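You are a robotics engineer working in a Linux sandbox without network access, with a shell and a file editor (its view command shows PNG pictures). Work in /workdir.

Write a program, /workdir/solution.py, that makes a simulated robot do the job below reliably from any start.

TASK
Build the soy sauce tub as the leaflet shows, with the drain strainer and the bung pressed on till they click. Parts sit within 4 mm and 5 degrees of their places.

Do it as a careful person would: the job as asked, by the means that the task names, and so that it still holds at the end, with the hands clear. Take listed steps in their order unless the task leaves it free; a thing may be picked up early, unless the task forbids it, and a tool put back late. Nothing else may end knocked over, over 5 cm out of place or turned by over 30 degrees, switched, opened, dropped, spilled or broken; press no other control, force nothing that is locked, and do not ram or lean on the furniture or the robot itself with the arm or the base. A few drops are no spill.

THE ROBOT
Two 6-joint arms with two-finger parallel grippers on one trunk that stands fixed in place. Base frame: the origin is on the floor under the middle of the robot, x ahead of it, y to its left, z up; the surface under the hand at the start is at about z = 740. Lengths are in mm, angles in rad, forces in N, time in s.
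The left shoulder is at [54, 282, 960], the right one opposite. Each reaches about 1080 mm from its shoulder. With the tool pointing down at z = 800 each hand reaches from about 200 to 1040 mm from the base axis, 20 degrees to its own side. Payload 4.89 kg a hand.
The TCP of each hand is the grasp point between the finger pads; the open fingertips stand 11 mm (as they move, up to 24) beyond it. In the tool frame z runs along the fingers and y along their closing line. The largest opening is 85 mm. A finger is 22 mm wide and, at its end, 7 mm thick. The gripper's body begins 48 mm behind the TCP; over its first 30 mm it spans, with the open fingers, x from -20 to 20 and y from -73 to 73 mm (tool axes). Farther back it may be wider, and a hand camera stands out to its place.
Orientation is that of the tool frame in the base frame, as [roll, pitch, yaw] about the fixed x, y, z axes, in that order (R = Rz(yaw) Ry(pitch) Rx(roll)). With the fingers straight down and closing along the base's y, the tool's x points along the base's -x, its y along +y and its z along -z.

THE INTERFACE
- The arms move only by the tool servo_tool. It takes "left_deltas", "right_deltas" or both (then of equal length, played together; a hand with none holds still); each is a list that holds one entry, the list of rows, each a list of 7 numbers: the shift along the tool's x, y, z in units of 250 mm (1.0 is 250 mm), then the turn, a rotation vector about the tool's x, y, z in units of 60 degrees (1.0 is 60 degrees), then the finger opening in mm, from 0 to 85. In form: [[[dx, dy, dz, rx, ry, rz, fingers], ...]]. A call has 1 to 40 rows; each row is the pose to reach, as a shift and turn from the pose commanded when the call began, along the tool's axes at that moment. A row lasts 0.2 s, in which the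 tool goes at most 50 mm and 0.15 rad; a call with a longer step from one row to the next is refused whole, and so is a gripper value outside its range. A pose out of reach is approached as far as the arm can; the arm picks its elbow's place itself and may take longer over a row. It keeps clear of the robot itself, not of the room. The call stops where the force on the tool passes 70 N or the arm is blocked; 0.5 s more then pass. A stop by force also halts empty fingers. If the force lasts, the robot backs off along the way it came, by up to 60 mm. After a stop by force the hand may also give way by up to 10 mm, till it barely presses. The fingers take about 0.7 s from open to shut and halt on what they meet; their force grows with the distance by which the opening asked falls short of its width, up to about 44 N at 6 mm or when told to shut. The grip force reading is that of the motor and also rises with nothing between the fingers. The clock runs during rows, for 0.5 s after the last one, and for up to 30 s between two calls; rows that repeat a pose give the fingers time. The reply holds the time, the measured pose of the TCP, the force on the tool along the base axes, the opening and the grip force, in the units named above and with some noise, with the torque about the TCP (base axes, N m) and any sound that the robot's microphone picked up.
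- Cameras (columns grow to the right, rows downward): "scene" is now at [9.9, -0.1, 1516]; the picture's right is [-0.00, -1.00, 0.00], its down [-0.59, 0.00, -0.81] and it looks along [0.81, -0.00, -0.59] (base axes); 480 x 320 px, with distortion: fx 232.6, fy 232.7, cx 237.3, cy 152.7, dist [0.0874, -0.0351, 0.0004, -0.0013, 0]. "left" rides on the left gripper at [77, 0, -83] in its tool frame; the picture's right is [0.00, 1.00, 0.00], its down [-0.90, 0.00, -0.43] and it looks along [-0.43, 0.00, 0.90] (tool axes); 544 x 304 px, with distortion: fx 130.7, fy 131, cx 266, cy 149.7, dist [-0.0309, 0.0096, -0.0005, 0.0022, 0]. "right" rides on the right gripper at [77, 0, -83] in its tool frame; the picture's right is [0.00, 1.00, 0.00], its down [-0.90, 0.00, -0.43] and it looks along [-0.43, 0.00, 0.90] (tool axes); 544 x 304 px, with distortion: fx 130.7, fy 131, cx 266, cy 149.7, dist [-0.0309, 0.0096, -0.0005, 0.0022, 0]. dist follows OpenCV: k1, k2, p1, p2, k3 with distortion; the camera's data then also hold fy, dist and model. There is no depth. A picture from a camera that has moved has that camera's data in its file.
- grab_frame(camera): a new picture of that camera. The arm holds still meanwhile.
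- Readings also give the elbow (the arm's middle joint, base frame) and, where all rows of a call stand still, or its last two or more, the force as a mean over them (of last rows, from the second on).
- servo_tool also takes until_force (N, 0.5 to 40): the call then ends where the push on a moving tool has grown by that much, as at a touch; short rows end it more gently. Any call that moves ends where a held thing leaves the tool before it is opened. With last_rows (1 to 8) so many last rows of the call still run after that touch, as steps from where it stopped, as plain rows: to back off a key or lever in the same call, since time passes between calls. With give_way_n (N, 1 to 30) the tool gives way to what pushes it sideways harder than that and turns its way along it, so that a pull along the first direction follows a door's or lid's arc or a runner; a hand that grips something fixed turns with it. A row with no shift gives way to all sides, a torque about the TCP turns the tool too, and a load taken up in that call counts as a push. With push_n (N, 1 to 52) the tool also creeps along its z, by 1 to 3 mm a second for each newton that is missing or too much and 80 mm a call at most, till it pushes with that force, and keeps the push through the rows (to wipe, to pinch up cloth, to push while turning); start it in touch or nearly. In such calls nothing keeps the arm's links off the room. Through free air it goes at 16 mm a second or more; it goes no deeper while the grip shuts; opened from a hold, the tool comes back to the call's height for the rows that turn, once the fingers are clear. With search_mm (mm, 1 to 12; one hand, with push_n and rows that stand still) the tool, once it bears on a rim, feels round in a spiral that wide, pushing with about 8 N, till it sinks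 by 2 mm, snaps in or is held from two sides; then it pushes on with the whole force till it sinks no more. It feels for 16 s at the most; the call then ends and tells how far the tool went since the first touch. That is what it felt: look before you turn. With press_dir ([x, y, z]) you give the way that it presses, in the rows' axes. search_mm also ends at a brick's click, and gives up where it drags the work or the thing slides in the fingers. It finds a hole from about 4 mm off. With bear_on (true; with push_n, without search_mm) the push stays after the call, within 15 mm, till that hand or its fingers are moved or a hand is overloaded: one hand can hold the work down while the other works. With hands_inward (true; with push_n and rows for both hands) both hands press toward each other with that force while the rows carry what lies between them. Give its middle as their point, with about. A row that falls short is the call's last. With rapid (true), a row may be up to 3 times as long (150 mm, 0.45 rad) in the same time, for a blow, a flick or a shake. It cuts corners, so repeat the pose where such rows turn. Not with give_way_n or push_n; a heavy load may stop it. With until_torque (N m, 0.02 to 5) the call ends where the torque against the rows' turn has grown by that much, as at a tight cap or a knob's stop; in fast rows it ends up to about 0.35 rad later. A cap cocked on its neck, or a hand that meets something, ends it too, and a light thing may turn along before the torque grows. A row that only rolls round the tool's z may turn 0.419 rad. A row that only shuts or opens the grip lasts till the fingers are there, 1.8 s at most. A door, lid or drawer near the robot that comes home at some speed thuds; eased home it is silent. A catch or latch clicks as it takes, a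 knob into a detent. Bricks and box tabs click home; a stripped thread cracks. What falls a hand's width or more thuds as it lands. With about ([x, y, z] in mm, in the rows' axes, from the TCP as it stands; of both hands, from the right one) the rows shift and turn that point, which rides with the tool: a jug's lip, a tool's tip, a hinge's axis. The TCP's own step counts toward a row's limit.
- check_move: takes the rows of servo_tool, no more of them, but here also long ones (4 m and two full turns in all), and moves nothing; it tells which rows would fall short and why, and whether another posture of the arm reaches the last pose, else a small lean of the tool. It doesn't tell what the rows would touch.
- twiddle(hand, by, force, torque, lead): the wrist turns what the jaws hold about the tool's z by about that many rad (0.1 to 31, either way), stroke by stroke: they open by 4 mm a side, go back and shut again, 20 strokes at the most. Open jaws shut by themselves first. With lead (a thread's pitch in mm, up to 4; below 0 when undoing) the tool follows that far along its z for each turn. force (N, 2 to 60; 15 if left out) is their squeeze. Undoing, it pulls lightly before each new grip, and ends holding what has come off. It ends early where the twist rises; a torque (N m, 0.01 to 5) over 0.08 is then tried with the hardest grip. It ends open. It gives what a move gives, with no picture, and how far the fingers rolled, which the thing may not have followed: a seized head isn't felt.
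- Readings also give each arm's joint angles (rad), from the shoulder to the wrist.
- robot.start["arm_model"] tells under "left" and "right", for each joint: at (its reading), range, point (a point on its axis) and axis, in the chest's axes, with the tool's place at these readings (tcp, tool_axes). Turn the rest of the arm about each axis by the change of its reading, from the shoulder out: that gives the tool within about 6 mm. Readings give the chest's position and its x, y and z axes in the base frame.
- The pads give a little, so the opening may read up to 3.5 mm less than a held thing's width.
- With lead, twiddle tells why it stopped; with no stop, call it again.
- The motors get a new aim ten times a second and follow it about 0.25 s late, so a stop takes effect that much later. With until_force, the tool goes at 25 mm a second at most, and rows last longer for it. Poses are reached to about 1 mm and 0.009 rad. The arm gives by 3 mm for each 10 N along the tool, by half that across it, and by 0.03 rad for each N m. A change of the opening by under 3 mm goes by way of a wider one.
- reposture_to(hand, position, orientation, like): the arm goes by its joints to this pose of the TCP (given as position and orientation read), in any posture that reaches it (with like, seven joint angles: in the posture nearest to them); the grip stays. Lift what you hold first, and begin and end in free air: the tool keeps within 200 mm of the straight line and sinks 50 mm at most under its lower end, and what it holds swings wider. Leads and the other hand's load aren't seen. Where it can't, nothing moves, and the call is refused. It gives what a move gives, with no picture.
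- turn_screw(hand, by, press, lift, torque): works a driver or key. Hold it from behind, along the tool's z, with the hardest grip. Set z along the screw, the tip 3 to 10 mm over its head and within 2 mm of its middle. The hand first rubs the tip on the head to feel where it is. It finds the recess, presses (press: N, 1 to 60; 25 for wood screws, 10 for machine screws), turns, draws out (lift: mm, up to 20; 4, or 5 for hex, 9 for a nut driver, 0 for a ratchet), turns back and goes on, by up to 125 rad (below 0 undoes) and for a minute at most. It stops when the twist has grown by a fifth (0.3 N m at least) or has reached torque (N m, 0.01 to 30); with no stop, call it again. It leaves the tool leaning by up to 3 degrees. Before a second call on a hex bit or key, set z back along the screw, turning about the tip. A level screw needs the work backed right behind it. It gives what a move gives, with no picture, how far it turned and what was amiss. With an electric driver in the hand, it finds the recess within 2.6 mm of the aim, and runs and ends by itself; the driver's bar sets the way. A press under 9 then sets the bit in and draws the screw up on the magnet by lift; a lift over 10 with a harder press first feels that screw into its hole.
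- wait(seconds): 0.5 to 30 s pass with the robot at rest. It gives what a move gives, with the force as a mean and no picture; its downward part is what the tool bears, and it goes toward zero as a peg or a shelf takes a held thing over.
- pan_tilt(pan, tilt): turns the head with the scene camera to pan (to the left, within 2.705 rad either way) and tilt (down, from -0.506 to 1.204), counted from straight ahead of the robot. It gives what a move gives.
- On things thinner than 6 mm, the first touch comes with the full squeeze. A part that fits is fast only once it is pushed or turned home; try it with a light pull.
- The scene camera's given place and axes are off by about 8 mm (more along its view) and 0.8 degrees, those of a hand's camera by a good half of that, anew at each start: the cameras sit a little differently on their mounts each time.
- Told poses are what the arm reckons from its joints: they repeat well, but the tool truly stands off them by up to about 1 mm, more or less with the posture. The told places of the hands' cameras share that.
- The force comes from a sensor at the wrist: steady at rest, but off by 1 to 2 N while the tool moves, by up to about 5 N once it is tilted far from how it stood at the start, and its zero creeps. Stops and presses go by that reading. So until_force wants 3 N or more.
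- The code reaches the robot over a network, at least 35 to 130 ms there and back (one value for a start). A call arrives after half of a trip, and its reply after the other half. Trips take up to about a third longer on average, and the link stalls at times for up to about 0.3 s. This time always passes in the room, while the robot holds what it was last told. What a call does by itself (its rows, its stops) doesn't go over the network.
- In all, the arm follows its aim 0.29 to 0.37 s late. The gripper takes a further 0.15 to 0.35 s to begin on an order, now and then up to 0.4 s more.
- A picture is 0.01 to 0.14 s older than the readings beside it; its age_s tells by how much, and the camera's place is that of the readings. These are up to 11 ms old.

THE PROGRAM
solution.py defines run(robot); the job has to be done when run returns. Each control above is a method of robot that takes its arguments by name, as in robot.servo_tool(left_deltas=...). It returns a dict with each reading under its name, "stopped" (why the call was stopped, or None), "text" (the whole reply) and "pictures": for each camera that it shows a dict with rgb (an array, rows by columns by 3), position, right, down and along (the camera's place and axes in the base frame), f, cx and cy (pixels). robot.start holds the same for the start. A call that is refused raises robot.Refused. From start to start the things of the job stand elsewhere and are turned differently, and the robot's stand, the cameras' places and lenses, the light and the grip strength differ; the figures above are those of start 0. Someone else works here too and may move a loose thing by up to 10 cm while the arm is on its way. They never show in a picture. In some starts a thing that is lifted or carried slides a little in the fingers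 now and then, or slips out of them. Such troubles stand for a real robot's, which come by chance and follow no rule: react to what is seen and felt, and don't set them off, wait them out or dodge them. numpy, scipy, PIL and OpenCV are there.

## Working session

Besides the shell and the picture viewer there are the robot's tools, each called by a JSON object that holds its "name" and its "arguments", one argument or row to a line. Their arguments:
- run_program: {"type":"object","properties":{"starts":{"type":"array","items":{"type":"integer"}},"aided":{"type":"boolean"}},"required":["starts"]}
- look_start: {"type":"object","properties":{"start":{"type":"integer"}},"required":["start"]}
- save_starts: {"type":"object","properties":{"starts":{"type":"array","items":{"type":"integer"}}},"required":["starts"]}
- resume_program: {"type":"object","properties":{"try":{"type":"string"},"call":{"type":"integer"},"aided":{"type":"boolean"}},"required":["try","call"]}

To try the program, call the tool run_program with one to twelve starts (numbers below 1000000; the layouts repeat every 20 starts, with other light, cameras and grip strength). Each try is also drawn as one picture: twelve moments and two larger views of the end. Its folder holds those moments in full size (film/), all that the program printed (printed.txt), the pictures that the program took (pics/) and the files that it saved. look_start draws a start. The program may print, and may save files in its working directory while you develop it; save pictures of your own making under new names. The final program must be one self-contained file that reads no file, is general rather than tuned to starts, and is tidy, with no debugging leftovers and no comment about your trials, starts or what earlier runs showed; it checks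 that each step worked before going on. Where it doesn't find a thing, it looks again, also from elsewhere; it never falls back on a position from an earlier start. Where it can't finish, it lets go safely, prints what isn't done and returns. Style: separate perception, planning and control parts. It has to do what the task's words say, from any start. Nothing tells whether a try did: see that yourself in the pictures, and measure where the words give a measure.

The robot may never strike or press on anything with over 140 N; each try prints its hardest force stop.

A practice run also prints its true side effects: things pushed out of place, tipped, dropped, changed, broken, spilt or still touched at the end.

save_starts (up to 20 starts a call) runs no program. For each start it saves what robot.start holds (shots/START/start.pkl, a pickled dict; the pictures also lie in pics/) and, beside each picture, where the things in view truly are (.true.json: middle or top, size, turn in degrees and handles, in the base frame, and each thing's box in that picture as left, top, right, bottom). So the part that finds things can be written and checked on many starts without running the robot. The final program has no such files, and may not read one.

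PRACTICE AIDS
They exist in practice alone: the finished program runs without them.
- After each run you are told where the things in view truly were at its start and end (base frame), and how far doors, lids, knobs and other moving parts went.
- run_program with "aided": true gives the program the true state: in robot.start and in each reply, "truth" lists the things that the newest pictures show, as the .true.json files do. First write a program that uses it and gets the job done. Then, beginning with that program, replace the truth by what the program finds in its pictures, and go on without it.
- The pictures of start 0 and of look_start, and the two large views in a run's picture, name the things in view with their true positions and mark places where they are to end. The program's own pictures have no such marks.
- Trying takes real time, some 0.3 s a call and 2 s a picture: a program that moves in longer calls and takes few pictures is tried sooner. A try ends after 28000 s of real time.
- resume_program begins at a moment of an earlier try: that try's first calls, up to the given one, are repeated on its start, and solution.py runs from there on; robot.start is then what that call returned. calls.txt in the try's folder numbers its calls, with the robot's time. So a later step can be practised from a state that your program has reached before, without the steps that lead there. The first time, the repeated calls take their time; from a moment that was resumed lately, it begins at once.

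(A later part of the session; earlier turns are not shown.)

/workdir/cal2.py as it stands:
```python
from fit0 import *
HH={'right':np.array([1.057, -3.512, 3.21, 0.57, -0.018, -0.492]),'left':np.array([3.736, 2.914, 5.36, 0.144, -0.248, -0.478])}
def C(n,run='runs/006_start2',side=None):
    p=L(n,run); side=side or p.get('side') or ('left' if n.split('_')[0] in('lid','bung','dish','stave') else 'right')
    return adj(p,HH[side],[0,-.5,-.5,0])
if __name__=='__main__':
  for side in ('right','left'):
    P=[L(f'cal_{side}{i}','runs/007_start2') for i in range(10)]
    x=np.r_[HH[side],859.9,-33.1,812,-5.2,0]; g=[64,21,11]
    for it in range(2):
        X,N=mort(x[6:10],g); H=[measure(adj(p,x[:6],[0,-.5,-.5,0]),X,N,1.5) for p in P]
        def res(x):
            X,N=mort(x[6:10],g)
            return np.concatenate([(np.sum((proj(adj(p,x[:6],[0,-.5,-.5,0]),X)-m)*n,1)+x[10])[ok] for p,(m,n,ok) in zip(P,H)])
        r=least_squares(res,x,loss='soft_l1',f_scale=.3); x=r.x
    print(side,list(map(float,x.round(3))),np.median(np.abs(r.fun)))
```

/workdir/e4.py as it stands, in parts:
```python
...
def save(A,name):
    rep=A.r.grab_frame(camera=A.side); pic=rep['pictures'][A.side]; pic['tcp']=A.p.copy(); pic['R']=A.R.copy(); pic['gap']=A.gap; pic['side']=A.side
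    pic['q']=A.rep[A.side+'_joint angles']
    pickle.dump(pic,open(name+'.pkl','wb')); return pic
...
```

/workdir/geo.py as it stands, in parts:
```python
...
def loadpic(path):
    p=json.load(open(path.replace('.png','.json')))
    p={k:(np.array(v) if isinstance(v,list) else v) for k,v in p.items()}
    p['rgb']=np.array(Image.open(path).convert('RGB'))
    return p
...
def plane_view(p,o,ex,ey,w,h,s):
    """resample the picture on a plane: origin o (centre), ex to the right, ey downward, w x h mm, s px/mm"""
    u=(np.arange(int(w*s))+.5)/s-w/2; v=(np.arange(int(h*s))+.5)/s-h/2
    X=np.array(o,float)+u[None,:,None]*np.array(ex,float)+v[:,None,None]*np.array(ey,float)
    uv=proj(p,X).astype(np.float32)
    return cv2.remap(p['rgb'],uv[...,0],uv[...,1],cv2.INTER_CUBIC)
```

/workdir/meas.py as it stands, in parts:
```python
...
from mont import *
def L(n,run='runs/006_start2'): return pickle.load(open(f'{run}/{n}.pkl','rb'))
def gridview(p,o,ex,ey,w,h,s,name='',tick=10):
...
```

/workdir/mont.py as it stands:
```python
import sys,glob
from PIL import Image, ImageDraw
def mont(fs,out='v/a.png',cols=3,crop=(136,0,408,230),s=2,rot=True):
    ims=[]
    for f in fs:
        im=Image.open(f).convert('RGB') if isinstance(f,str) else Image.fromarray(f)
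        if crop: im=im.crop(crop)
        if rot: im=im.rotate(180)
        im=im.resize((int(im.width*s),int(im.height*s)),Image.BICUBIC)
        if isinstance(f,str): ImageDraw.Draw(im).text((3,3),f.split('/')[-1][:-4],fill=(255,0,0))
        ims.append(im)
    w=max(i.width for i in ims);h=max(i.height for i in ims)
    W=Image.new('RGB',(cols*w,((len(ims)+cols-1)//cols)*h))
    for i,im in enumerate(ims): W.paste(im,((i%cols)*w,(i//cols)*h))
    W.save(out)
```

View /workdir/v/a.png

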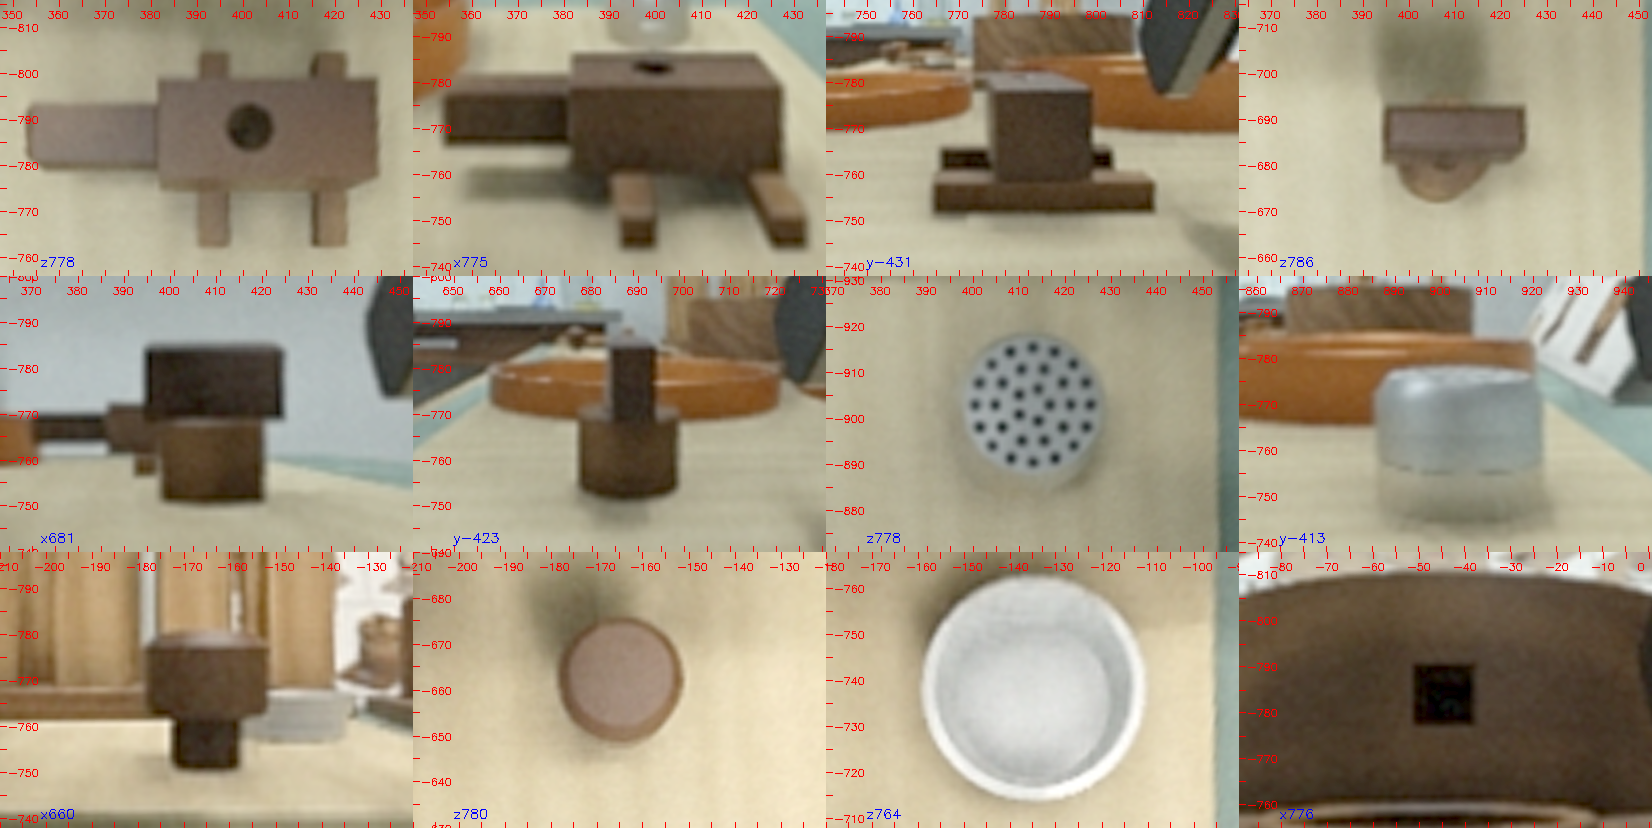

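```bash
cd /workdir
mkdir -p src; cat > src/a_head.py <<'EOF'
"""Builds the soy sauce tub of the leaflet with two arms.

The file has five parts: geometry, the shapes of the kit, perception, planning and control, and the job
itself. Lengths are in mm, forces in N and angles in degrees; poses are 4 x 4 matrices.
"""
import cv2
import numpy as np
from scipy.spatial.transform import Rotation


# ======================================================================================================
# Geometry
# ======================================================================================================

def shift(x=0.0, y=0.0, z=0.0):
    pose = np.eye(4)
    pose[:3, 3] = x, y, z
    return pose


def turn(x=0.0, y=0.0, z=0.0):
    """The turn with this rotation vector."""
    pose = np.eye(4)
    pose[:3, :3] = Rotation.from_rotvec([x, y, z], degrees=True).as_matrix()
    return pose


def nudge(six):
    return shift(*six[:3]) @ turn(*six[3:])


def inverse(pose):
    result = np.eye(4)
    result[:3, :3] = pose[:3, :3].T
    result[:3, 3] = -pose[:3, :3].T @ pose[:3, 3]
    return result


def apply(pose, points):
    return np.asarray(points, float) @ pose[:3, :3].T + pose[:3, 3]


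def rotation_vector(pose):
    return Rotation.from_matrix(pose[:3, :3]).as_rotvec(degrees=True)


def difference(first, second):
    """The six numbers that nudge the first pose onto the second."""
    step = inverse(first) @ second
    return np.r_[step[:3, 3], rotation_vector(step)]


def blend(first, second, share):
    return first @ nudge(share * difference(first, second))


def heading(pose):
    return np.degrees(np.arctan2(pose[1, 0], pose[0, 0]))


def tilt(pose):
    return np.degrees(np.arccos(np.clip(pose[2, 2], -1, 1)))


def wrapped(angle, period=360.0):
    return (angle + period / 2) % period - period / 2


def upright(x, y, z, yaw=0.0):
    return shift(x, y, z) @ turn(z=yaw)


def raised(pose, height):
    return shift(z=height) @ pose


def unit(vectors):
    return vectors / np.maximum(np.linalg.norm(vectors, axis=-1, keepdims=True), 1e-9)


def circle(radius, corners=32):
    angles = np.arange(corners) * 2 * np.pi / corners
    return radius * np.c_[np.cos(angles), np.sin(angles)]


def rectangle(x0, x1, y0, y1):
    return np.array([(x0, y0), (x1, y0), (x1, y1), (x0, y1)], float)


def at_height(polygon, z):
    return np.c_[polygon, np.full(len(polygon), float(z))]


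class Block:
    """A convex solid between two counter-clockwise polygons with as many corners each."""

    def __init__(self, polygon, z0, z1, top=None, pose=np.eye(4)):
        self.low = apply(pose, at_height(polygon, z0))
        self.high = apply(pose, at_height(polygon if top is None else top, z1))
        self.sides = unit(np.cross(np.roll(self.low, -1, 0) - self.low, self.high - self.low))
        self.up = pose[:3, 2]
        self.normals = np.vstack([self.sides, -self.up, self.up])
        self.offsets = np.sum(self.normals * np.vstack([self.low, self.low[0], self.high[0]]), 1)

    def edges(self):
        """Each edge as its two ends and the normals of the two faces that meet in it."""
        for i, side in enumerate(self.sides):
            j = (i + 1) % len(self.sides)
            yield self.low[i], self.low[j], side, -self.up
            yield self.high[i], self.high[j], side, self.up
            yield self.low[j], self.high[j], side, self.sides[j]

    def depth(self, points):
        """How far the points lie inside; negative outside."""
        return np.min(self.offsets - points @ self.normals.T, axis=-1)

    def hides(self, points, eye):
        """Which of the points this solid hides from the eye."""
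        room = self.offsets - 0.15 - points @ self.normals.T
        rate = (eye - points) @ self.normals.T
        cross = room / np.where(np.abs(rate) < 1e-9, 1e-9, rate)
        enter = np.where(rate <= -1e-9, cross, 0).max(1)
        leave = np.where(rate > -1e-9, cross, 1).min(1)
        return np.maximum(enter, 0) < np.minimum(leave, 1)


def box(x0, x1, y0, y1, z0, z1):
    return Block(rectangle(x0, x1, y0, y1), z0, z1)


def cylinder(radius, z0, z1, top_radius=None, pose=np.eye(4)):
    return Block(circle(radius), z0, z1, circle(top_radius or radius), pose)


class Shape:
    """A rigid thing as points along its edges: those of its blocks, and outlines that lie on its faces.

    An outline is (polygon, pose, contrast), counter-clockwise in the x-y plane of its pose and seen from
    +z. Its contrast is 1 where it is darker inside, -1 where it is brighter inside and 0 where unknown.
    """

    def __init__(self, blocks=(), outlines=(), hidden=(), spacing=2.0):
        self.blocks = list(blocks) + list(hidden)
        rows = []

        def add(start, end, first, second, smooth, contrast):
            length = np.linalg.norm(end - start)
            count = max(1, int(round(length / spacing)))
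            margin = 1.2 / length if length > 6 and count > 1 else 0.5 / count
            for share in np.linspace(margin, 1 - margin, count):
                rows.append(np.r_[start + share * (end - start), (end - start) / length, first, second,
                                  smooth, contrast])

        for block in blocks:
            for start, end, first, second in block.edges():
                add(start, end, first, second, first @ second > 0.95, 0)
        for polygon, pose, contrast in outlines:
            corners = apply(pose, at_height(polygon, 0))
            for start, end in zip(corners, np.roll(corners, -1, 0)):
                add(start, end, pose[:3, 2], pose[:3, 2], False, contrast)
        rows = np.array(rows)
        points, first, second = rows[:, :3], rows[:, 6:9], rows[:, 9:12]
        joined = np.zeros(len(rows), bool)
        for block in self.blocks:
            joined |= block.depth(points + 0.3 * first - 0.1 * second) > 0.02
            joined |= block.depth(points + 0.3 * second - 0.1 * first) > 0.02
        rows = rows[~joined]
        self.points, self.tangents, self.first, self.second = np.split(rows[:, :12], 4, axis=1)
        self.smooth, self.contrast = rows[:, 12] > 0, rows[:, 13]

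    def visible(self, eye):
        """Which edge points show from this place in the shape's own frame."""
        sight = unit(eye - self.points)
        first, second = np.sum(sight * self.first, 1), np.sum(sight * self.second, 1)
        seen = np.where(self.smooth, first * second < 0, np.maximum(first, second) > 0.05)
        for block in self.blocks:
            seen[seen] = ~block.hides(self.points[seen], eye)
        return seen
EOF
cat > src/c_see.py <<'EOF'


# ======================================================================================================
# Perception
# ======================================================================================================

class View:
    """One picture of a hand's camera, with where the camera and the tool were."""

    def __init__(self, picture, tool, gap, mount_error):
        self.rgb = np.asarray(picture["rgb"], np.float32) / 255
        self.light = self.rgb ** 2.2
        self.told = shift(*picture["position"])
        axes = np.array([picture["right"], picture["down"], picture["along"]], float).T
        self.told[:3, :3] = Rotation.from_matrix(axes).as_matrix()
        self.focal = np.array([picture["f"], picture.get("fy", picture["f"])])
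        self.middle = np.array([picture["cx"], picture["cy"]]) - 0.5
        self.distortion = np.asarray(picture.get("dist", np.zeros(5)), float)
        self.tool, self.gripper = tool, gripper_blocks(gap)
        self.mount_error = mount_error

    @property
    def camera(self):
        return self.told @ nudge(self.mount_error)

    def pixels(self, points):
        """Where points given in the camera's frame fall in the picture."""
        depth = np.maximum(points[..., 2], 1e-3)
        x, y = np.clip(points[..., 0] / depth, -3, 3), np.clip(points[..., 1] / depth, -3, 3)
        k1, k2, p1, p2, k3 = self.distortion
        r2 = x * x + y * y
        radial = 1 + r2 * (k1 + r2 * (k2 + r2 * k3))
        bent = np.stack([x * radial + 2 * p1 * x * y + p2 * (r2 + 2 * x * x),
                         y * radial + p1 * (r2 + 2 * y * y) + 2 * p2 * x * y], -1)
        return bent * self.focal + self.middle

    def project(self, points):
        return self.pixels(apply(inverse(self.camera), points))

    def shows(self, points, border=4):
        """Which points of the base frame are in the picture and not behind the gripper."""
        pixels = self.project(points)
        seen = np.all((pixels > border) & (pixels < np.array(self.rgb.shape[1::-1]) - 1 - border), -1)
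        to_tool = inverse(self.tool)
        local, eye = apply(to_tool, points), apply(to_tool, self.camera[:3, 3])
        for block in self.gripper:
            seen[seen] = ~block.hides(local[seen], eye)
        return seen

    def colour(self, points):
        pixels = self.project(np.asarray(points, float)).astype(np.float32).reshape(1, -1, 2)
        return cv2.remap(self.rgb, pixels, None, cv2.INTER_LINEAR)[0]


class Edges:
    """The edges of one picture that lie near those of a shape, searched across them."""

    STEP = 0.25

    def __init__(self, view, shape, pose, reach, screens=()):
        """pose is the shape's pose in the base frame, reach the search distance in pixels; screens are
        (shape, pose) of other things that may stand in the way."""
        camera = view.camera
        world = apply(pose, shape.points)
        seen = shape.visible(apply(inverse(pose), camera[:3, 3]))
        seen[seen] = view.shows(world[seen])
        for other, other_pose in screens:
            back = inverse(other_pose)
            for block in other.blocks:
                seen[seen] = ~block.hides(apply(back, world[seen]), apply(back, camera[:3, 3]))
        self.view, self.index, self.points = view, np.flatnonzero(seen), shape.points[seen]
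        self.found, self.across = np.zeros((0, 2)), np.zeros((0, 2))
        self.weight, self.strength = np.zeros(0), np.zeros(0)
        if seen.any():
            self._search(shape, inverse(camera) @ pose, reach)

    def _search(self, shape, in_camera, reach):
        view = self.view
        pixels = view.pixels(apply(in_camera, self.points))
        along = view.pixels(apply(in_camera, self.points + shape.tangents[self.index])) - pixels
        scale = np.linalg.norm(along, axis=1)
        along = unit(along)
        self.across = np.c_[-along[:, 1], along[:, 0]]
        offsets = np.arange(-reach - 1, reach + 1.01, self.STEP)
        profile = 0
        for side in (-0.7, 0, 0.7):
            grid = (pixels + side * along)[:, None] + offsets[None, :, None] * self.across[:, None]
            profile = profile + cv2.remap(view.light, grid.astype(np.float32), None, cv2.INTER_CUBIC) / 3
        slope, offsets = profile[:, 6:] - profile[:, :-6], offsets[3:-3]
        slope = slope / (np.maximum(profile.mean(1, keepdims=True), 0) + 0.004) ** 0.55
        strength = np.linalg.norm(slope, axis=2)
        strength[shape.contrast[self.index, None] * slope.sum(2) < 0] = 0
        inner = strength[:, 1:-1]
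        peaks = (inner >= strength[:, :-2]) & (inner > strength[:, 2:])
        merit = np.sqrt(inner) * peaks * np.exp(-0.5 * (offsets[1:-1] / (0.8 * reach)) ** 2)
        rows, best = np.arange(len(pixels)), merit.argmax(1) + 1
        before, peak, after = (strength[rows, best + k] for k in (-1, 0, 1))
        fine = np.clip(0.5 * (before - after) / np.minimum(before - 2 * peak + after, -1e-9), -1, 1)
        self.found = pixels + (offsets[best] + self.STEP * fine)[:, None] * self.across
        self.strength = peak * (merit.max(1) > 0)
        self.weight = np.clip((self.strength - 0.03) / 0.15, 0, 1) * np.minimum(1, 2 * scale)

    def misses(self, in_camera):
        """How far, in pixels, the shape's edges lie from those found, with the shape at this pose."""
        return np.sum((self.view.pixels(apply(in_camera, self.points)) - self.found) * self.across, 1)


def solve(residuals, start, spread, weights, softness, centre):
    """Robust Gauss-Newton on pixel misses, with a Gaussian prior of that spread round the centre."""
    values = np.array(start, float)
    for _ in range(4):
        misses = residuals(values)
        slopes = np.array([(residuals(values + 0.01 * step) - misses) / 0.01 for step in np.eye(len(values))])
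        trust = weights / (1 + (misses / softness) ** 2) ** 2 / 0.6 ** 2
        normal = (slopes * trust) @ slopes.T + np.diag(spread ** -2.0)
        values -= np.linalg.solve(normal, (slopes * trust) @ misses + (values - centre) / spread ** 2)
    return values, np.linalg.inv(normal)


class Fit:
    """The result of laying a shape onto pictures; support is the share of its edges that they bear out."""

    def __init__(self, pose, support, doubt):
        self.pose, self.support, self.doubt = pose, support, doubt


def fit_shape(shape, views, pose, spread, reaches=(3, 2, 1.5), screens=(), carriers=None):
    """Refines the shape's pose; spread is how far it may be off in each of its six own directions.

    The pose is in the base frame or, with carriers, in the frame that they give for each view.
    """
    carriers = carriers or [np.eye(4)] * len(views)
    spread = np.asarray(spread, float)
    free = spread > 0
    to_camera = [inverse(view.camera) @ carrier for view, carrier in zip(views, carriers)]

    def placed(values):
        six = np.zeros(6)
        six[free] = values
        return pose @ nudge(six)

    def residuals(values):
        now = placed(values)
        return np.concatenate([edge.misses(frame @ now) for edge, frame in zip(edges, to_camera)])

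    values = np.zeros(free.sum())
    for reach in reaches:
        edges = [Edges(view, shape, carrier @ placed(values), reach, screens)
                 for view, carrier in zip(views, carriers)]
        weights = np.concatenate([edge.weight for edge in edges])
        if len(weights) < 12:
            return Fit(pose, 0.0, spread)
        values, covariance = solve(residuals, values, spread[free], weights, 0.6 * reach, 0)
    doubt = np.zeros(6)
    doubt[free] = np.sqrt(np.diag(covariance))
    strong = np.concatenate([edge.strength for edge in edges]) > 0.05
    return Fit(placed(values), np.mean(strong & (np.abs(residuals(values)) < 0.7)), doubt)
EOF
cat > src/b_kit.py <<'EOF'


def gripper_blocks(gap):
    """The gripper in the tool's frame, a little oversize."""
    half, tip = gap / 2, finger_length(gap)
    blocks = [box(-22, 22, -75, 75, -140, -46)]
    for side in (1, -1):
        pose = turn(z=90 - 90 * side)
        blocks.append(Block(rectangle(-12.5, 12.5, half - 0.5, half + 11), -48, tip + 1, pose=pose))
        blocks.append(Block(rectangle(-21, 21, max(half - 25, 0), half + 45), -48, tip - 38,
                            rectangle(-15, 15, half + 1, half + 24), pose))
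    return blocks


def finger_length(gap):
    """How far the fingertips stand beyond the TCP at this opening."""
    return np.interp(gap, [0, 10, 20, 30, 40, 50, 60, 70, 85], [24, 24, 23.5, 22.6, 21.4, 19.9, 17.9, 15.5, 11])
EOF
cat > dev.py <<'EOF'
import pickle,glob,sys,os
from PIL import Image
from mont import mont
for f in sorted(glob.glob('/workdir/src/[a-y]_*.py')): exec(compile(open(f).read(),f,'exec'))
np.set_printoptions(precision=2,suppress=True,linewidth=170)
MOUNT=np.eye(4); MOUNT[:3,:3]=Rotation.from_matrix(np.array([[0,1,0],[-.903,0,-.4297],[-.4297,0,.903]]).T).as_matrix(); MOUNT[:3,3]=77,0,-83
H2={'right':np.array([1.057, -3.512, 3.21, 0.57*.573, -0.018*.573, -0.492*.573]),'left':np.array([3.736, 2.914, 5.36, 0.144*.573, -0.248*.573, -0.478*.573])}
def V2(n,run='runs/006_start2'):
    p=pickle.load(open(f'{run}/{n}.pkl','rb'))
    side=p.get('side') or ('left' if n.split('_')[0] in('lid','bung','dish','stave') else 'right')
    v=View(p,np.eye(4),p.get('gap',85),H2[side]); v.tool=v.told@inverse(MOUNT); return v
def overlay(view,items,s=5,size=None,name='',reach=1.5,cen=None,gamma=.7,screens=()):
    E=[(Edges(view,sh,po,reach,screens),po) for sh,po in items]
    uv=np.concatenate([view.project(apply(po,e.points)) for e,po in E])
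    if not len(uv): uv=np.concatenate([view.project(apply(po,sh.points)) for sh,po in items])
    c=(uv.min(0)+uv.max(0))/2 if cen is None else view.project(np.array(cen,float))
    if s is None: s=min(np.array(size)/(np.ptp(uv,axis=0)+14))
    size=size or (400,400)
    M=np.array([[-s,0,s*c[0]+size[0]/2],[0,-s,s*c[1]+size[1]/2]])
    im=cv2.warpAffine(view.rgb,M,size,flags=cv2.INTER_CUBIC)
    im=np.ascontiguousarray((255*np.clip(im,0,1)**gamma).astype(np.uint8))
    for e,po in E:
        if not len(e.points): continue
        m=e.misses(inverse(view.camera)@po)
        for q,ok in zip(view.project(apply(po,e.points))@M[:,:2].T+M[:,2],(np.abs(m)<.7)&(e.strength>.05)):
            cv2.circle(im,(int(q[0]*16),int(q[1]*16)),14,(0,255,255) if ok else (255,0,255),-1,cv2.LINE_AA,4)
    cv2.putText(im,name,(3,12),0,.45,(255,0,0),1)
    return im
def show(ims,cols=4,out='v/a.png'): mont(ims,out=out,cols=cols,crop=None,s=1,rot=False)
def fitdims(make,views,x0,spread,reaches=(2.5,2,1.5,1.5,1.2)):
    """make(x)->(shape,pose); linearised by re-matching nearest points"""
    x=np.array(x0,float); spread=np.array(spread,float)
    for reach in reaches:
        sh,po=make(x); E=[Edges(v,sh,po,reach) for v in views]; W=apply(po,sh.points)
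        D=[]
        for k in range(len(x)):
            s2,p2=make(x+1e-4*np.eye(len(x))[k]); W2=apply(p2,s2.points)
            if W2.shape!=W.shape:
                s2,p2=make(x-1e-4*np.eye(len(x))[k]); D.append((W-apply(p2,s2.points))/1e-4)
            else: D.append((W2-W)/1e-4)
        D=np.array(D); xl=x.copy()
        def res(y):
            Wy=W+np.tensordot(y-xl,D,1)
            return np.concatenate([np.sum((e.view.project(Wy[e.index])-e.found)*e.across,1) for e in E])
        x,cov=solve(res,x,spread,np.concatenate([e.weight for e in E]),.5*reach,np.array(x0,float))
    return x,np.sqrt(np.diag(cov))
EOF
cat > m1.py <<'EOF'
from dev import *
ims=[]
def do(name,make,ns,x0,names,show_=(0,1),sp=2):
    vs=[V2(n) if isinstance(n,str) else n for n in ns]
    x,s=fitdims(make,vs,np.array(x0)+.013,[sp]*len(x0))
    print(name,' '.join('%s=%.1f(%.1f)'%t for t in zip(names.split(),x,s)))
    for i in show_: ims.append(overlay(vs[i],[make(x)],s=None,size=(410,300),name=name))
def lid(x):
    return Shape([cylinder(x[2],x[3],x[4]),box(x[5],x[6],-x[7],x[7],x[4],x[8]),box(-x[6],-x[5],-x[7],x[7],x[4],x[8]),cylinder(x[10],0,x[3])],[(circle(x[9],16),shift(z=x[4]),0)],spacing=3),upright(x[0],x[1],750,x[11])
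do('lid',lid,['lid_top','lid_top2','lid_side','lid_end'],[698,295,70,6,14,36,48,46,30,8,57,0],'x y r z0 z1 b0 b1 bl bz hole plug yaw',(0,2,3))
def tub(x):
    return Shape([cylinder(x[0],x[1],72),box(-x[2],x[3],-x[4],x[4],0,x[1]),cylinder(x[5],72,x[6])],[(circle(x[7]),shift(-x[9],0,x[10]),0),(circle(x[8]),shift(-x[9],0,x[10]),0),(rectangle(-x[11],x[11],-x[11],x[11]),shift(-x[0]-.2,0,x[12])@turn(y=-90),1)],spacing=3),upright(860.1,-33.15,740,-5.15)
do('tub',tub,['tub_top2','tub_top3','ring_top','tub_front2','tub_front']+[V2(f'cal_right{i}','runs/007_start2') for i in (1,2,4,5)],[82,14,160,88,88,8,81,22,26,120,18,6.5,44],'r board front back half stub stubz ri ro ringx ringz hole holez',(1,2,3))
def hoop(x): return Shape([],[(circle(x[2],64),shift(z=x[4]),0),(circle(x[3],64),shift(z=x[4]),0)],spacing=3),upright(x[0],x[1],750)
import geo
def V0(f):
    p=geo.loadpic(f); v=View(p,np.eye(4),85,H2['right']); v.tool=v.told@inverse(MOUNT); return v
def strainer(x): return Shape([cylinder(x[2],0,x[3]),cylinder(x[2],x[3],x[4],x[5])]),upright(x[0],x[1],750)
do('strainer',strainer,['st_top','st_top2','st_side','st_end'],[903,-413,17,24,28,15],'x y r z1 z2 rt',(1,2,3))
def bung(x): return Shape([cylinder(x[2],0,x[3]),cylinder(x[4],x[3],x[5]),cylinder(x[4],x[5],x[6],x[7])]),upright(x[0],x[1],750)
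do('bung',bung,['bung_top','bung_side','dish_top','lid_top'],[662,165,7.3,12,13,27,30,11],'x y rp z1 r z2 z3 rt',(1,))
def dish(x): return Shape([cylinder(x[2],0,x[3],x[4])],[(circle(x[5]),shift(z=x[3]),0)]),upright(x[0],x[1],750)
do('dish',dish,['bung_top','bung_side','dish_top','lid_side'],[738,135,21,14,24,21.5],'x y r0 h r1 ri',(0,1))
def spigot(x): return Shape([box(-x[2],0,-x[3],x[3],-x[4],x[4]),box(0,x[5],-x[6],x[6],-x[6],x[6])],[(circle(x[7],16),shift(-x[8],0,x[4]),1)]),upright(x[0],x[1],x[9],90+x[10])
do('spigot',spigot,['sp_top','sp_top2','sp_side','sp_end'],[788,-382,48,11,10,28,6,5,20,768,0],'x y len hw hh shank hs hole holex z yaw',(0,2))
def key(x): return Shape([box(-x[2],x[2],-x[3],x[3],x[4],x[5]),cylinder(x[6],0,x[4])]),upright(x[0],x[1],750,x[7])
do('key',key,['key_top','key_side','key_end'],[688,-410,5,15,19,35,11,0],'x y ht hl z0 z1 rh yaw',(0,2))
show(ims)
EOF
python3 m1.py
```

```text
lid x=698.6(0.1) y=294.8(0.1) r=69.6(0.1) z0=7.6(0.1) z1=14.7(0.1) b0=35.2(0.1) b1=47.8(0.1) bl=45.0(0.1) bz=31.7(0.1) hole=8.0(0.2) plug=54.2(0.4) yaw=0.4(0.1)
tub r=82.9(0.0) board=14.3(0.1) front=160.8(0.0) back=88.4(0.2) half=88.5(0.0) stub=7.8(0.1) stubz=80.6(0.1) ri=22.7(0.1) ro=25.8(0.1) ringx=120.7(0.1) ringz=17.3(0.1) hole=7.1(0.1) holez=44.1(0.1)
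strainer x=903.7(0.1) y=-413.3(0.1) r=18.1(0.1) z1=22.0(0.2) z2=26.5(0.1) rt=15.7(0.1)
bung x=663.1(0.0) y=164.7(0.1) rp=7.9(0.2) z1=13.7(0.2) r=14.0(0.0) z2=27.5(0.1) z3=30.6(0.1) rt=11.0(0.1)
dish x=738.2(0.1) y=134.8(0.1) r0=19.0(0.3) h=14.7(0.2) r1=24.1(0.1) ri=21.5(0.1)
spigot x=788.3(0.1) y=-381.3(0.1) len=47.8(0.2) hw=11.1(0.1) hh=9.9(0.1) shank=29.7(0.2) hs=6.4(0.1) hole=5.5(0.1) holex=19.9(0.2) z=768.5(0.1) yaw=0.2(0.1)
key x=688.5(0.1) y=-409.9(0.1) ht=4.9(0.1) hl=15.9(0.1) z0=18.5(0.1) z1=36.0(0.1) rh=12.4(0.1) yaw=0.3(0.4)
```

View /workdir/v/a.png

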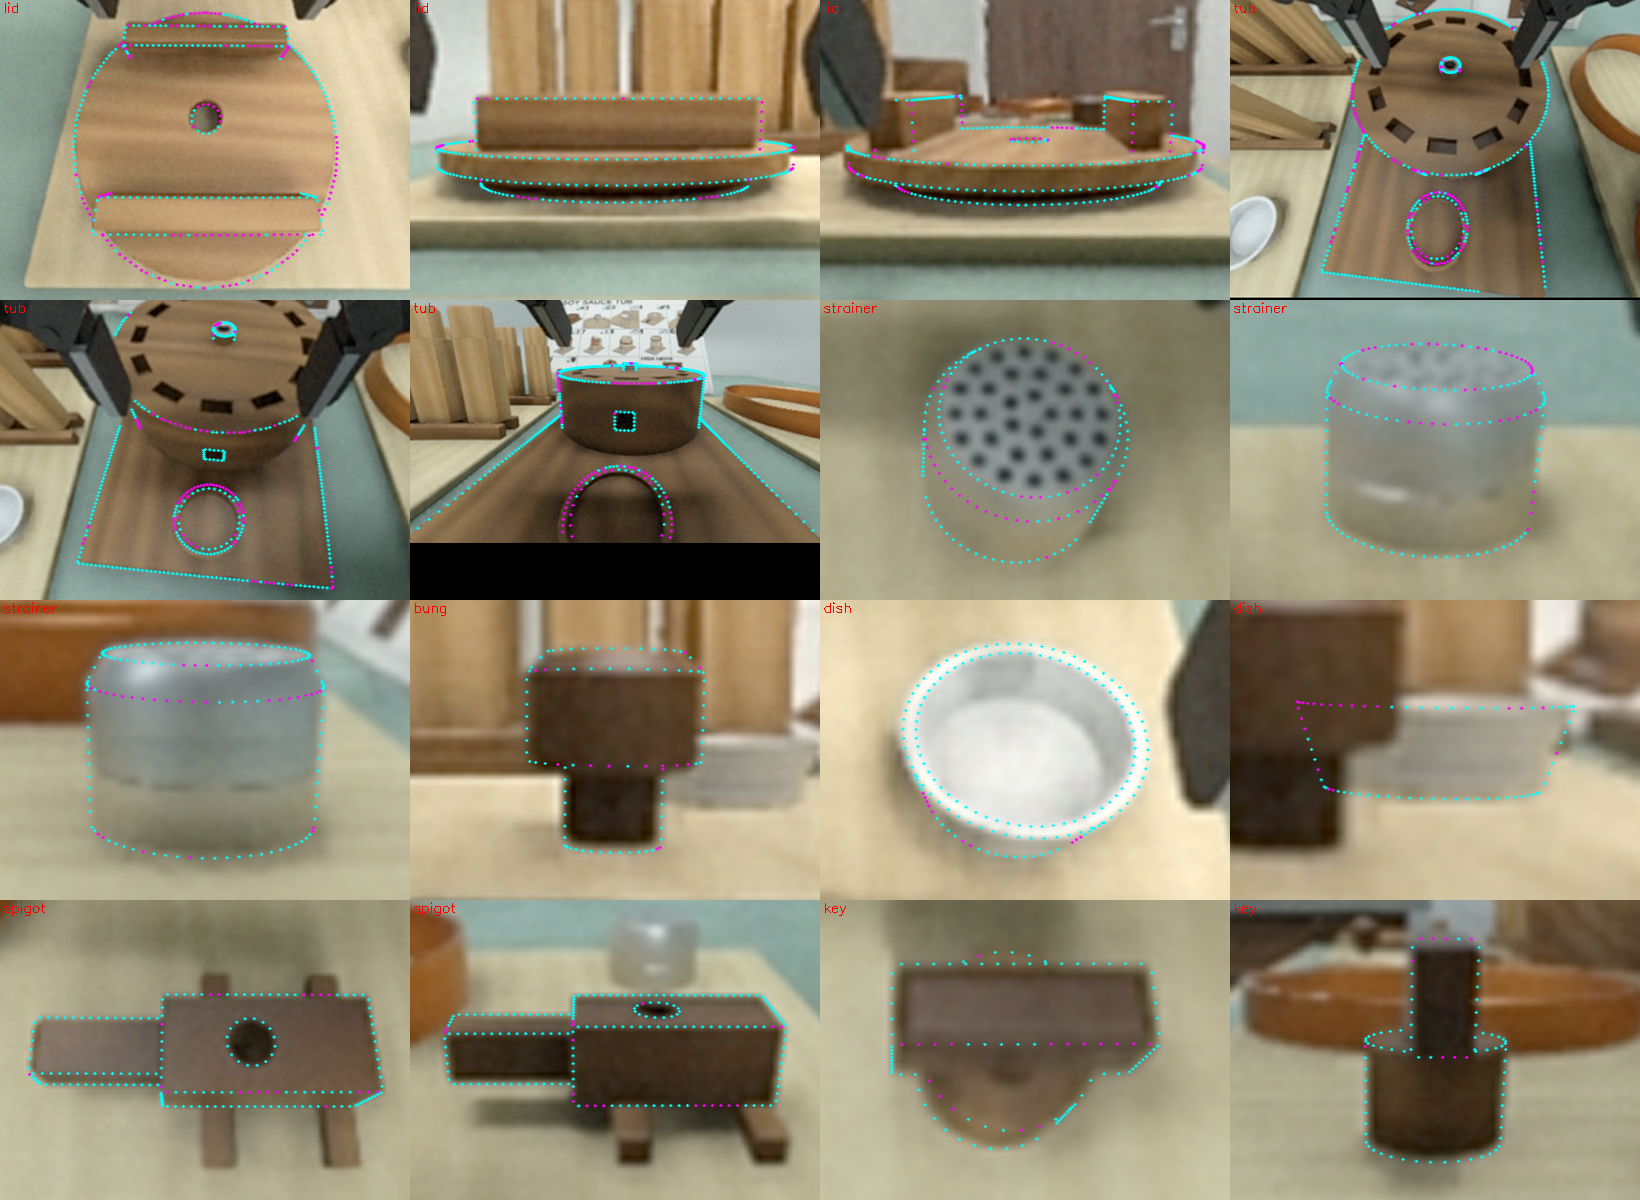

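```bash
cd /workdir
cat > m2.py <<'EOF'
from dev import *
def mort(x):
    return Shape([],[(rectangle(x[3]-x[5]/2,x[3]+x[5]/2,-x[4]/2,x[4]/2),turn(z=30*k),1) for k in range(12)]),upright(x[0],x[1],812,x[2])
for side in ('left','right'):
  for g in (1,1.4,1.8,2.2):
    out=[]
    for ns in ([V2(f'cal_{side}{i}','runs/007_start2') for i in range(10)],[V2('tub_top2'),V2('tub_top3')],[V2('tub_top')]):
        for v in ns: v.light=v.rgb**g
        x,s=fitdims(mort,ns,[860,-33.2,-5.15,64,21.01,11.01],[1]*6,(2,1.5)); out.append(x[3:])
    print(side,g,*out)
for g in (1,1.4,1.8,2.2):
    def spigot(x): return Shape([box(-x[2],0,-x[3],x[3],-x[4],x[4]),box(0,x[5],-x[6],x[6],-x[6],x[6])],[(circle(x[7],16),shift(-x[8],0,x[4]),1)]),upright(x[0],x[1],x[9],90+x[10])
    vs=[V2(n) for n in ['sp_top','sp_top2','sp_side','sp_end']]
    for v in vs: v.light=v.rgb**g
    print(g,fitdims(spigot,vs,np.array([788,-382,48,11,10,29.5,6,5,20,768,0])+.013,[2]*11)[0])
    def key(x): return Shape([box(-x[2],x[2],-x[3],x[3],x[4],x[5]),cylinder(x[6],0,x[4])]),upright(x[0],x[1],750,x[7])
    vs=[V2(n) for n in ['key_top','key_side','key_end']]
    for v in vs: v.light=v.rgb**g
    print(g,fitdims(key,vs,np.array([688,-410,5,15,19,35,12,0])+.013,[2]*8)[0])
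EOF
python3 m2.py
```

```text
left 1 [63.88 20.58 10.57] [64.04 20.52 10.49] [63.89 20.29 10.37]
left 1.4 [63.89 20.78 10.74] [64.05 20.81 10.74] [63.91 20.6  10.65]
left 1.8 [63.9  20.93 10.86] [64.05 21.02 10.92] [63.92 20.83 10.89]
left 2.2 [63.9  21.05 10.96] [64.05 21.19 11.07] [63.93 21.02 11.09]
right 1 [63.94 20.45 10.45] [64.04 20.52 10.49] [63.89 20.29 10.37]
right 1.4 [63.95 20.74 10.69] [64.05 20.81 10.74] [63.91 20.6  10.65]
right 1.8 [63.95 20.94 10.87] [64.05 21.02 10.92] [63.92 20.83 10.89]
right 2.2 [63.95 21.1  11.  ] [64.05 21.19 11.07] [63.93 21.02 11.09]
1 [ 788.28 -381.45   47.34   11.03    9.77   29.69    6.31    5.1    19.71  768.63    0.1 ]
1 [ 688.59 -409.88    4.76   15.84   18.61   35.29   12.13    0.54]
1.4 [ 788.28 -381.43   47.47   11.01    9.88   29.79    6.38    5.26   19.73  768.56    0.08]
1.4 [ 688.61 -409.87    4.82   15.9    18.53   35.38   12.24    0.53]
1.8 [ 788.29 -381.35   47.65   11.04    9.91   29.77    6.42    5.37   19.79  768.54    0.16]
1.8 [ 688.53 -409.86    4.86   15.92   18.51   36.     12.32    0.49]
2.2 [ 788.29 -381.31   47.76   11.05    9.92   29.76    6.45    5.46   19.84  768.55    0.19]
2.2 [ 688.51 -409.86    4.94   15.93   18.49   36.04   12.37    0.24]
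```

```bash
cd /workdir
cat > m3.py <<'EOF'
from dev import *
import geo
def section(xi,wi,xo,wo,xm):
    return np.array([(xi,-wi),(xo,-wo),(xo+(xm-xo)*.75,-wo/2),(xm,0),(xo+(xm-xo)*.75,wo/2),(xo,wo),(xi,wi)])
def blocks(x,pose):
    xi,wi,xo,wo,xm,xo2,wo2,xm2,zs,zt,tl,tw,tt,cl,cw,ct=x[:16]
    return [Block(section(xi,wi,xo,wo,xm),0,zs,pose=pose),Block(section(xi,wi,xo2,wo2,xm2),zs,zt,pose=pose),
      Block(rectangle(-tt,tt,-tw,tw),-tl+cl,0,pose=pose),Block(rectangle(-tt+ct,tt-ct,-tw+cw,tw-cw),-tl,-tl+cl,rectangle(-tt,tt,-tw,tw),pose=pose)]
names='xi wi xo wo xm xo2 wo2 xm2 zs zt tl tw tt cl cw ct'.split()
x0=np.array([-6.5,15,7.5,18.5,10,4.5,17.7,7,80,108,16,10,5,3,1,1])+.013
r='runs/007_start2'
ten=[V2(f'ten{k}',r) for k in range(5)]
ims=[]
# per-view poses of the held stave; move the cameras into the stave's frame
for k,v in enumerate(ten):
    po=upright(700,0,1010-862+766,45*k)@shift(-2,0,0)
    sh=Shape(blocks(x0,np.eye(4)))
    f=fit_shape(sh,[v],po,[1.5,1.5,1,.3,.3,.5],(4,3,2,1.5)); print(difference(po,f.pose),f.support)
    v.told=inverse(f.pose)@v.told; v.tool=inverse(f.pose)@v.tool
make=lambda x:(Shape(blocks(x,np.eye(4))),np.eye(4))
x,s=fitdims(make,ten,x0,[1.5]*16); print(' '.join('%s=%.1f(%.1f)'%t for t in zip(names,x,s)))
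ims+=[overlay(ten[k],[make(x)],s=5,size=(270,420)) for k in (0,1,2)]
rack=[V2(n) for n in ('stave_front','stave_front2','stave_top','stave_side','lid_side')]
def make2(x):
    B=[]
    for y in (163,211,259,307,355): B+=blocks(np.r_[x[:10],x0[10:]],shift(x[10],y+x[11],x[12]))[:2]
    return Shape(B,spacing=3),np.eye(4)
x,s=fitdims(make2,rack,np.r_[x0[:10],818,0,766],[1.5]*10+[.3,1,.1]); print(' '.join('%s=%.1f(%.1f)'%t for t in zip(names[:10]+['x','y','z'],x,s)))
ims+=[overlay(rack[2],[make2(x)],s=7,size=(800,420),cen=[820,235,874],gamma=1)]
W=np.concatenate(ims,1); Image.fromarray(W).save('v/a.png')
# hoops
for nm,c,ro,h,vs in (('broad',(871,-263),78,26,['st_top','st_top2','sp_top','sp_top2','st_end','sp_side']),('narrow',(701,-263),73.5,16,['key_top','sp_top','sp_top2','sp_side','hoop_side'])):
    def hoop(x): return Shape([],[(circle(x[2],64),shift(z=h),0),(circle(x[3],64),shift(z=h),0)],spacing=3),upright(c[0]+x[0],c[1]+x[1],750)
    print(nm,fitdims(hoop,[V2(n) for n in vs],[0,0,ro,ro-3.5],[.3,.3,1,1]))
EOF
python3 m3.py
```

```text
[0.09 1.38 0.87 0.11 0.23 0.98] 0.7535211267605634
[ 1.91 -0.16 -0.01  0.25  0.18  0.21] 0.6762589928057554
[-0.5  -1.24 -1.18 -0.07 -0.05  0.24] 0.7354838709677419
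[ 0.45 -2.21 -0.01 -0.23  0.16  0.03] 0.6428571428571429
[-0.4  -1.21  0.03 -0.01  0.33 -0.49] 0.6805555555555556
xi=-5.8(0.1) wi=15.7(0.1) xo=8.0(0.1) wo=18.5(0.1) xm=9.6(0.1) xo2=4.5(1.5) wo2=17.7(1.5) xm2=7.0(1.5) zs=80.0(1.5) zt=108.0(1.5) tl=14.4(0.1) tw=10.0(0.1) tt=5.3(0.1) cl=1.3(0.1) cw=1.0(0.3) ct=0.6(0.2)
xi=-5.8(0.3) wi=15.1(0.0) xo=7.5(0.3) wo=18.4(0.1) xm=10.3(0.3) xo2=3.5(0.3) wo2=17.2(0.1) xm2=5.2(0.3) zs=80.3(0.2) zt=108.0(0.1) x=817.9(0.3) y=-0.1(0.0) z=765.9(0.1)
broad (array([ 0.15,  0.86, 78.44, 75.17]), array([0.05, 0.05, 0.04, 0.06]))
narrow (array([ 0.37,  0.08, 72.96, 70.78]), array([0.05, 0.05, 0.05, 0.05]))
```

View /workdir/v/a.png

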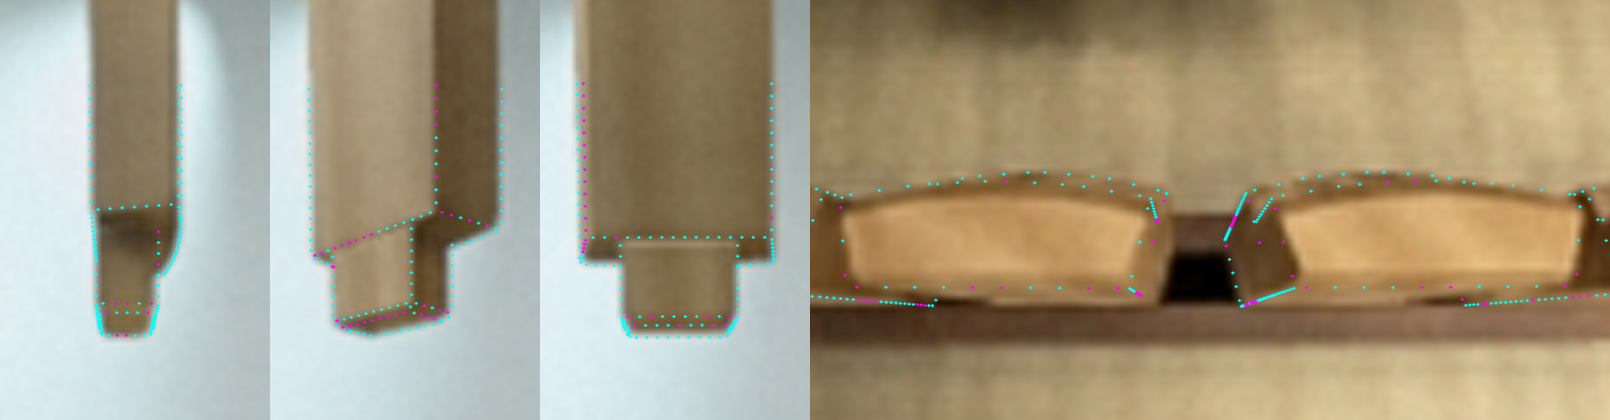

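```bash
cd /workdir
python3 -c "
from geo import *
# leaflet bottom edge and table edges in all starts, from the scene picture
ims=[]
for s in range(20):
    p=loadpic(f'shots/{s}/pics/000_scene.png')
    im=np.ascontiguousarray(plane_view(p,[850,0,742],[0,-1,0],[-1,0,0],1400,700,.24))
    for x in (560,975): cv2.line(im,(0,int((1200-x)*.24)),(400,int((1200-x)*.24)),(255,0,0),1)
    ims.append(im)
from mont import *
mont(ims,cols=5,crop=None,s=1,rot=False)
"
```

```text
(no output)
```

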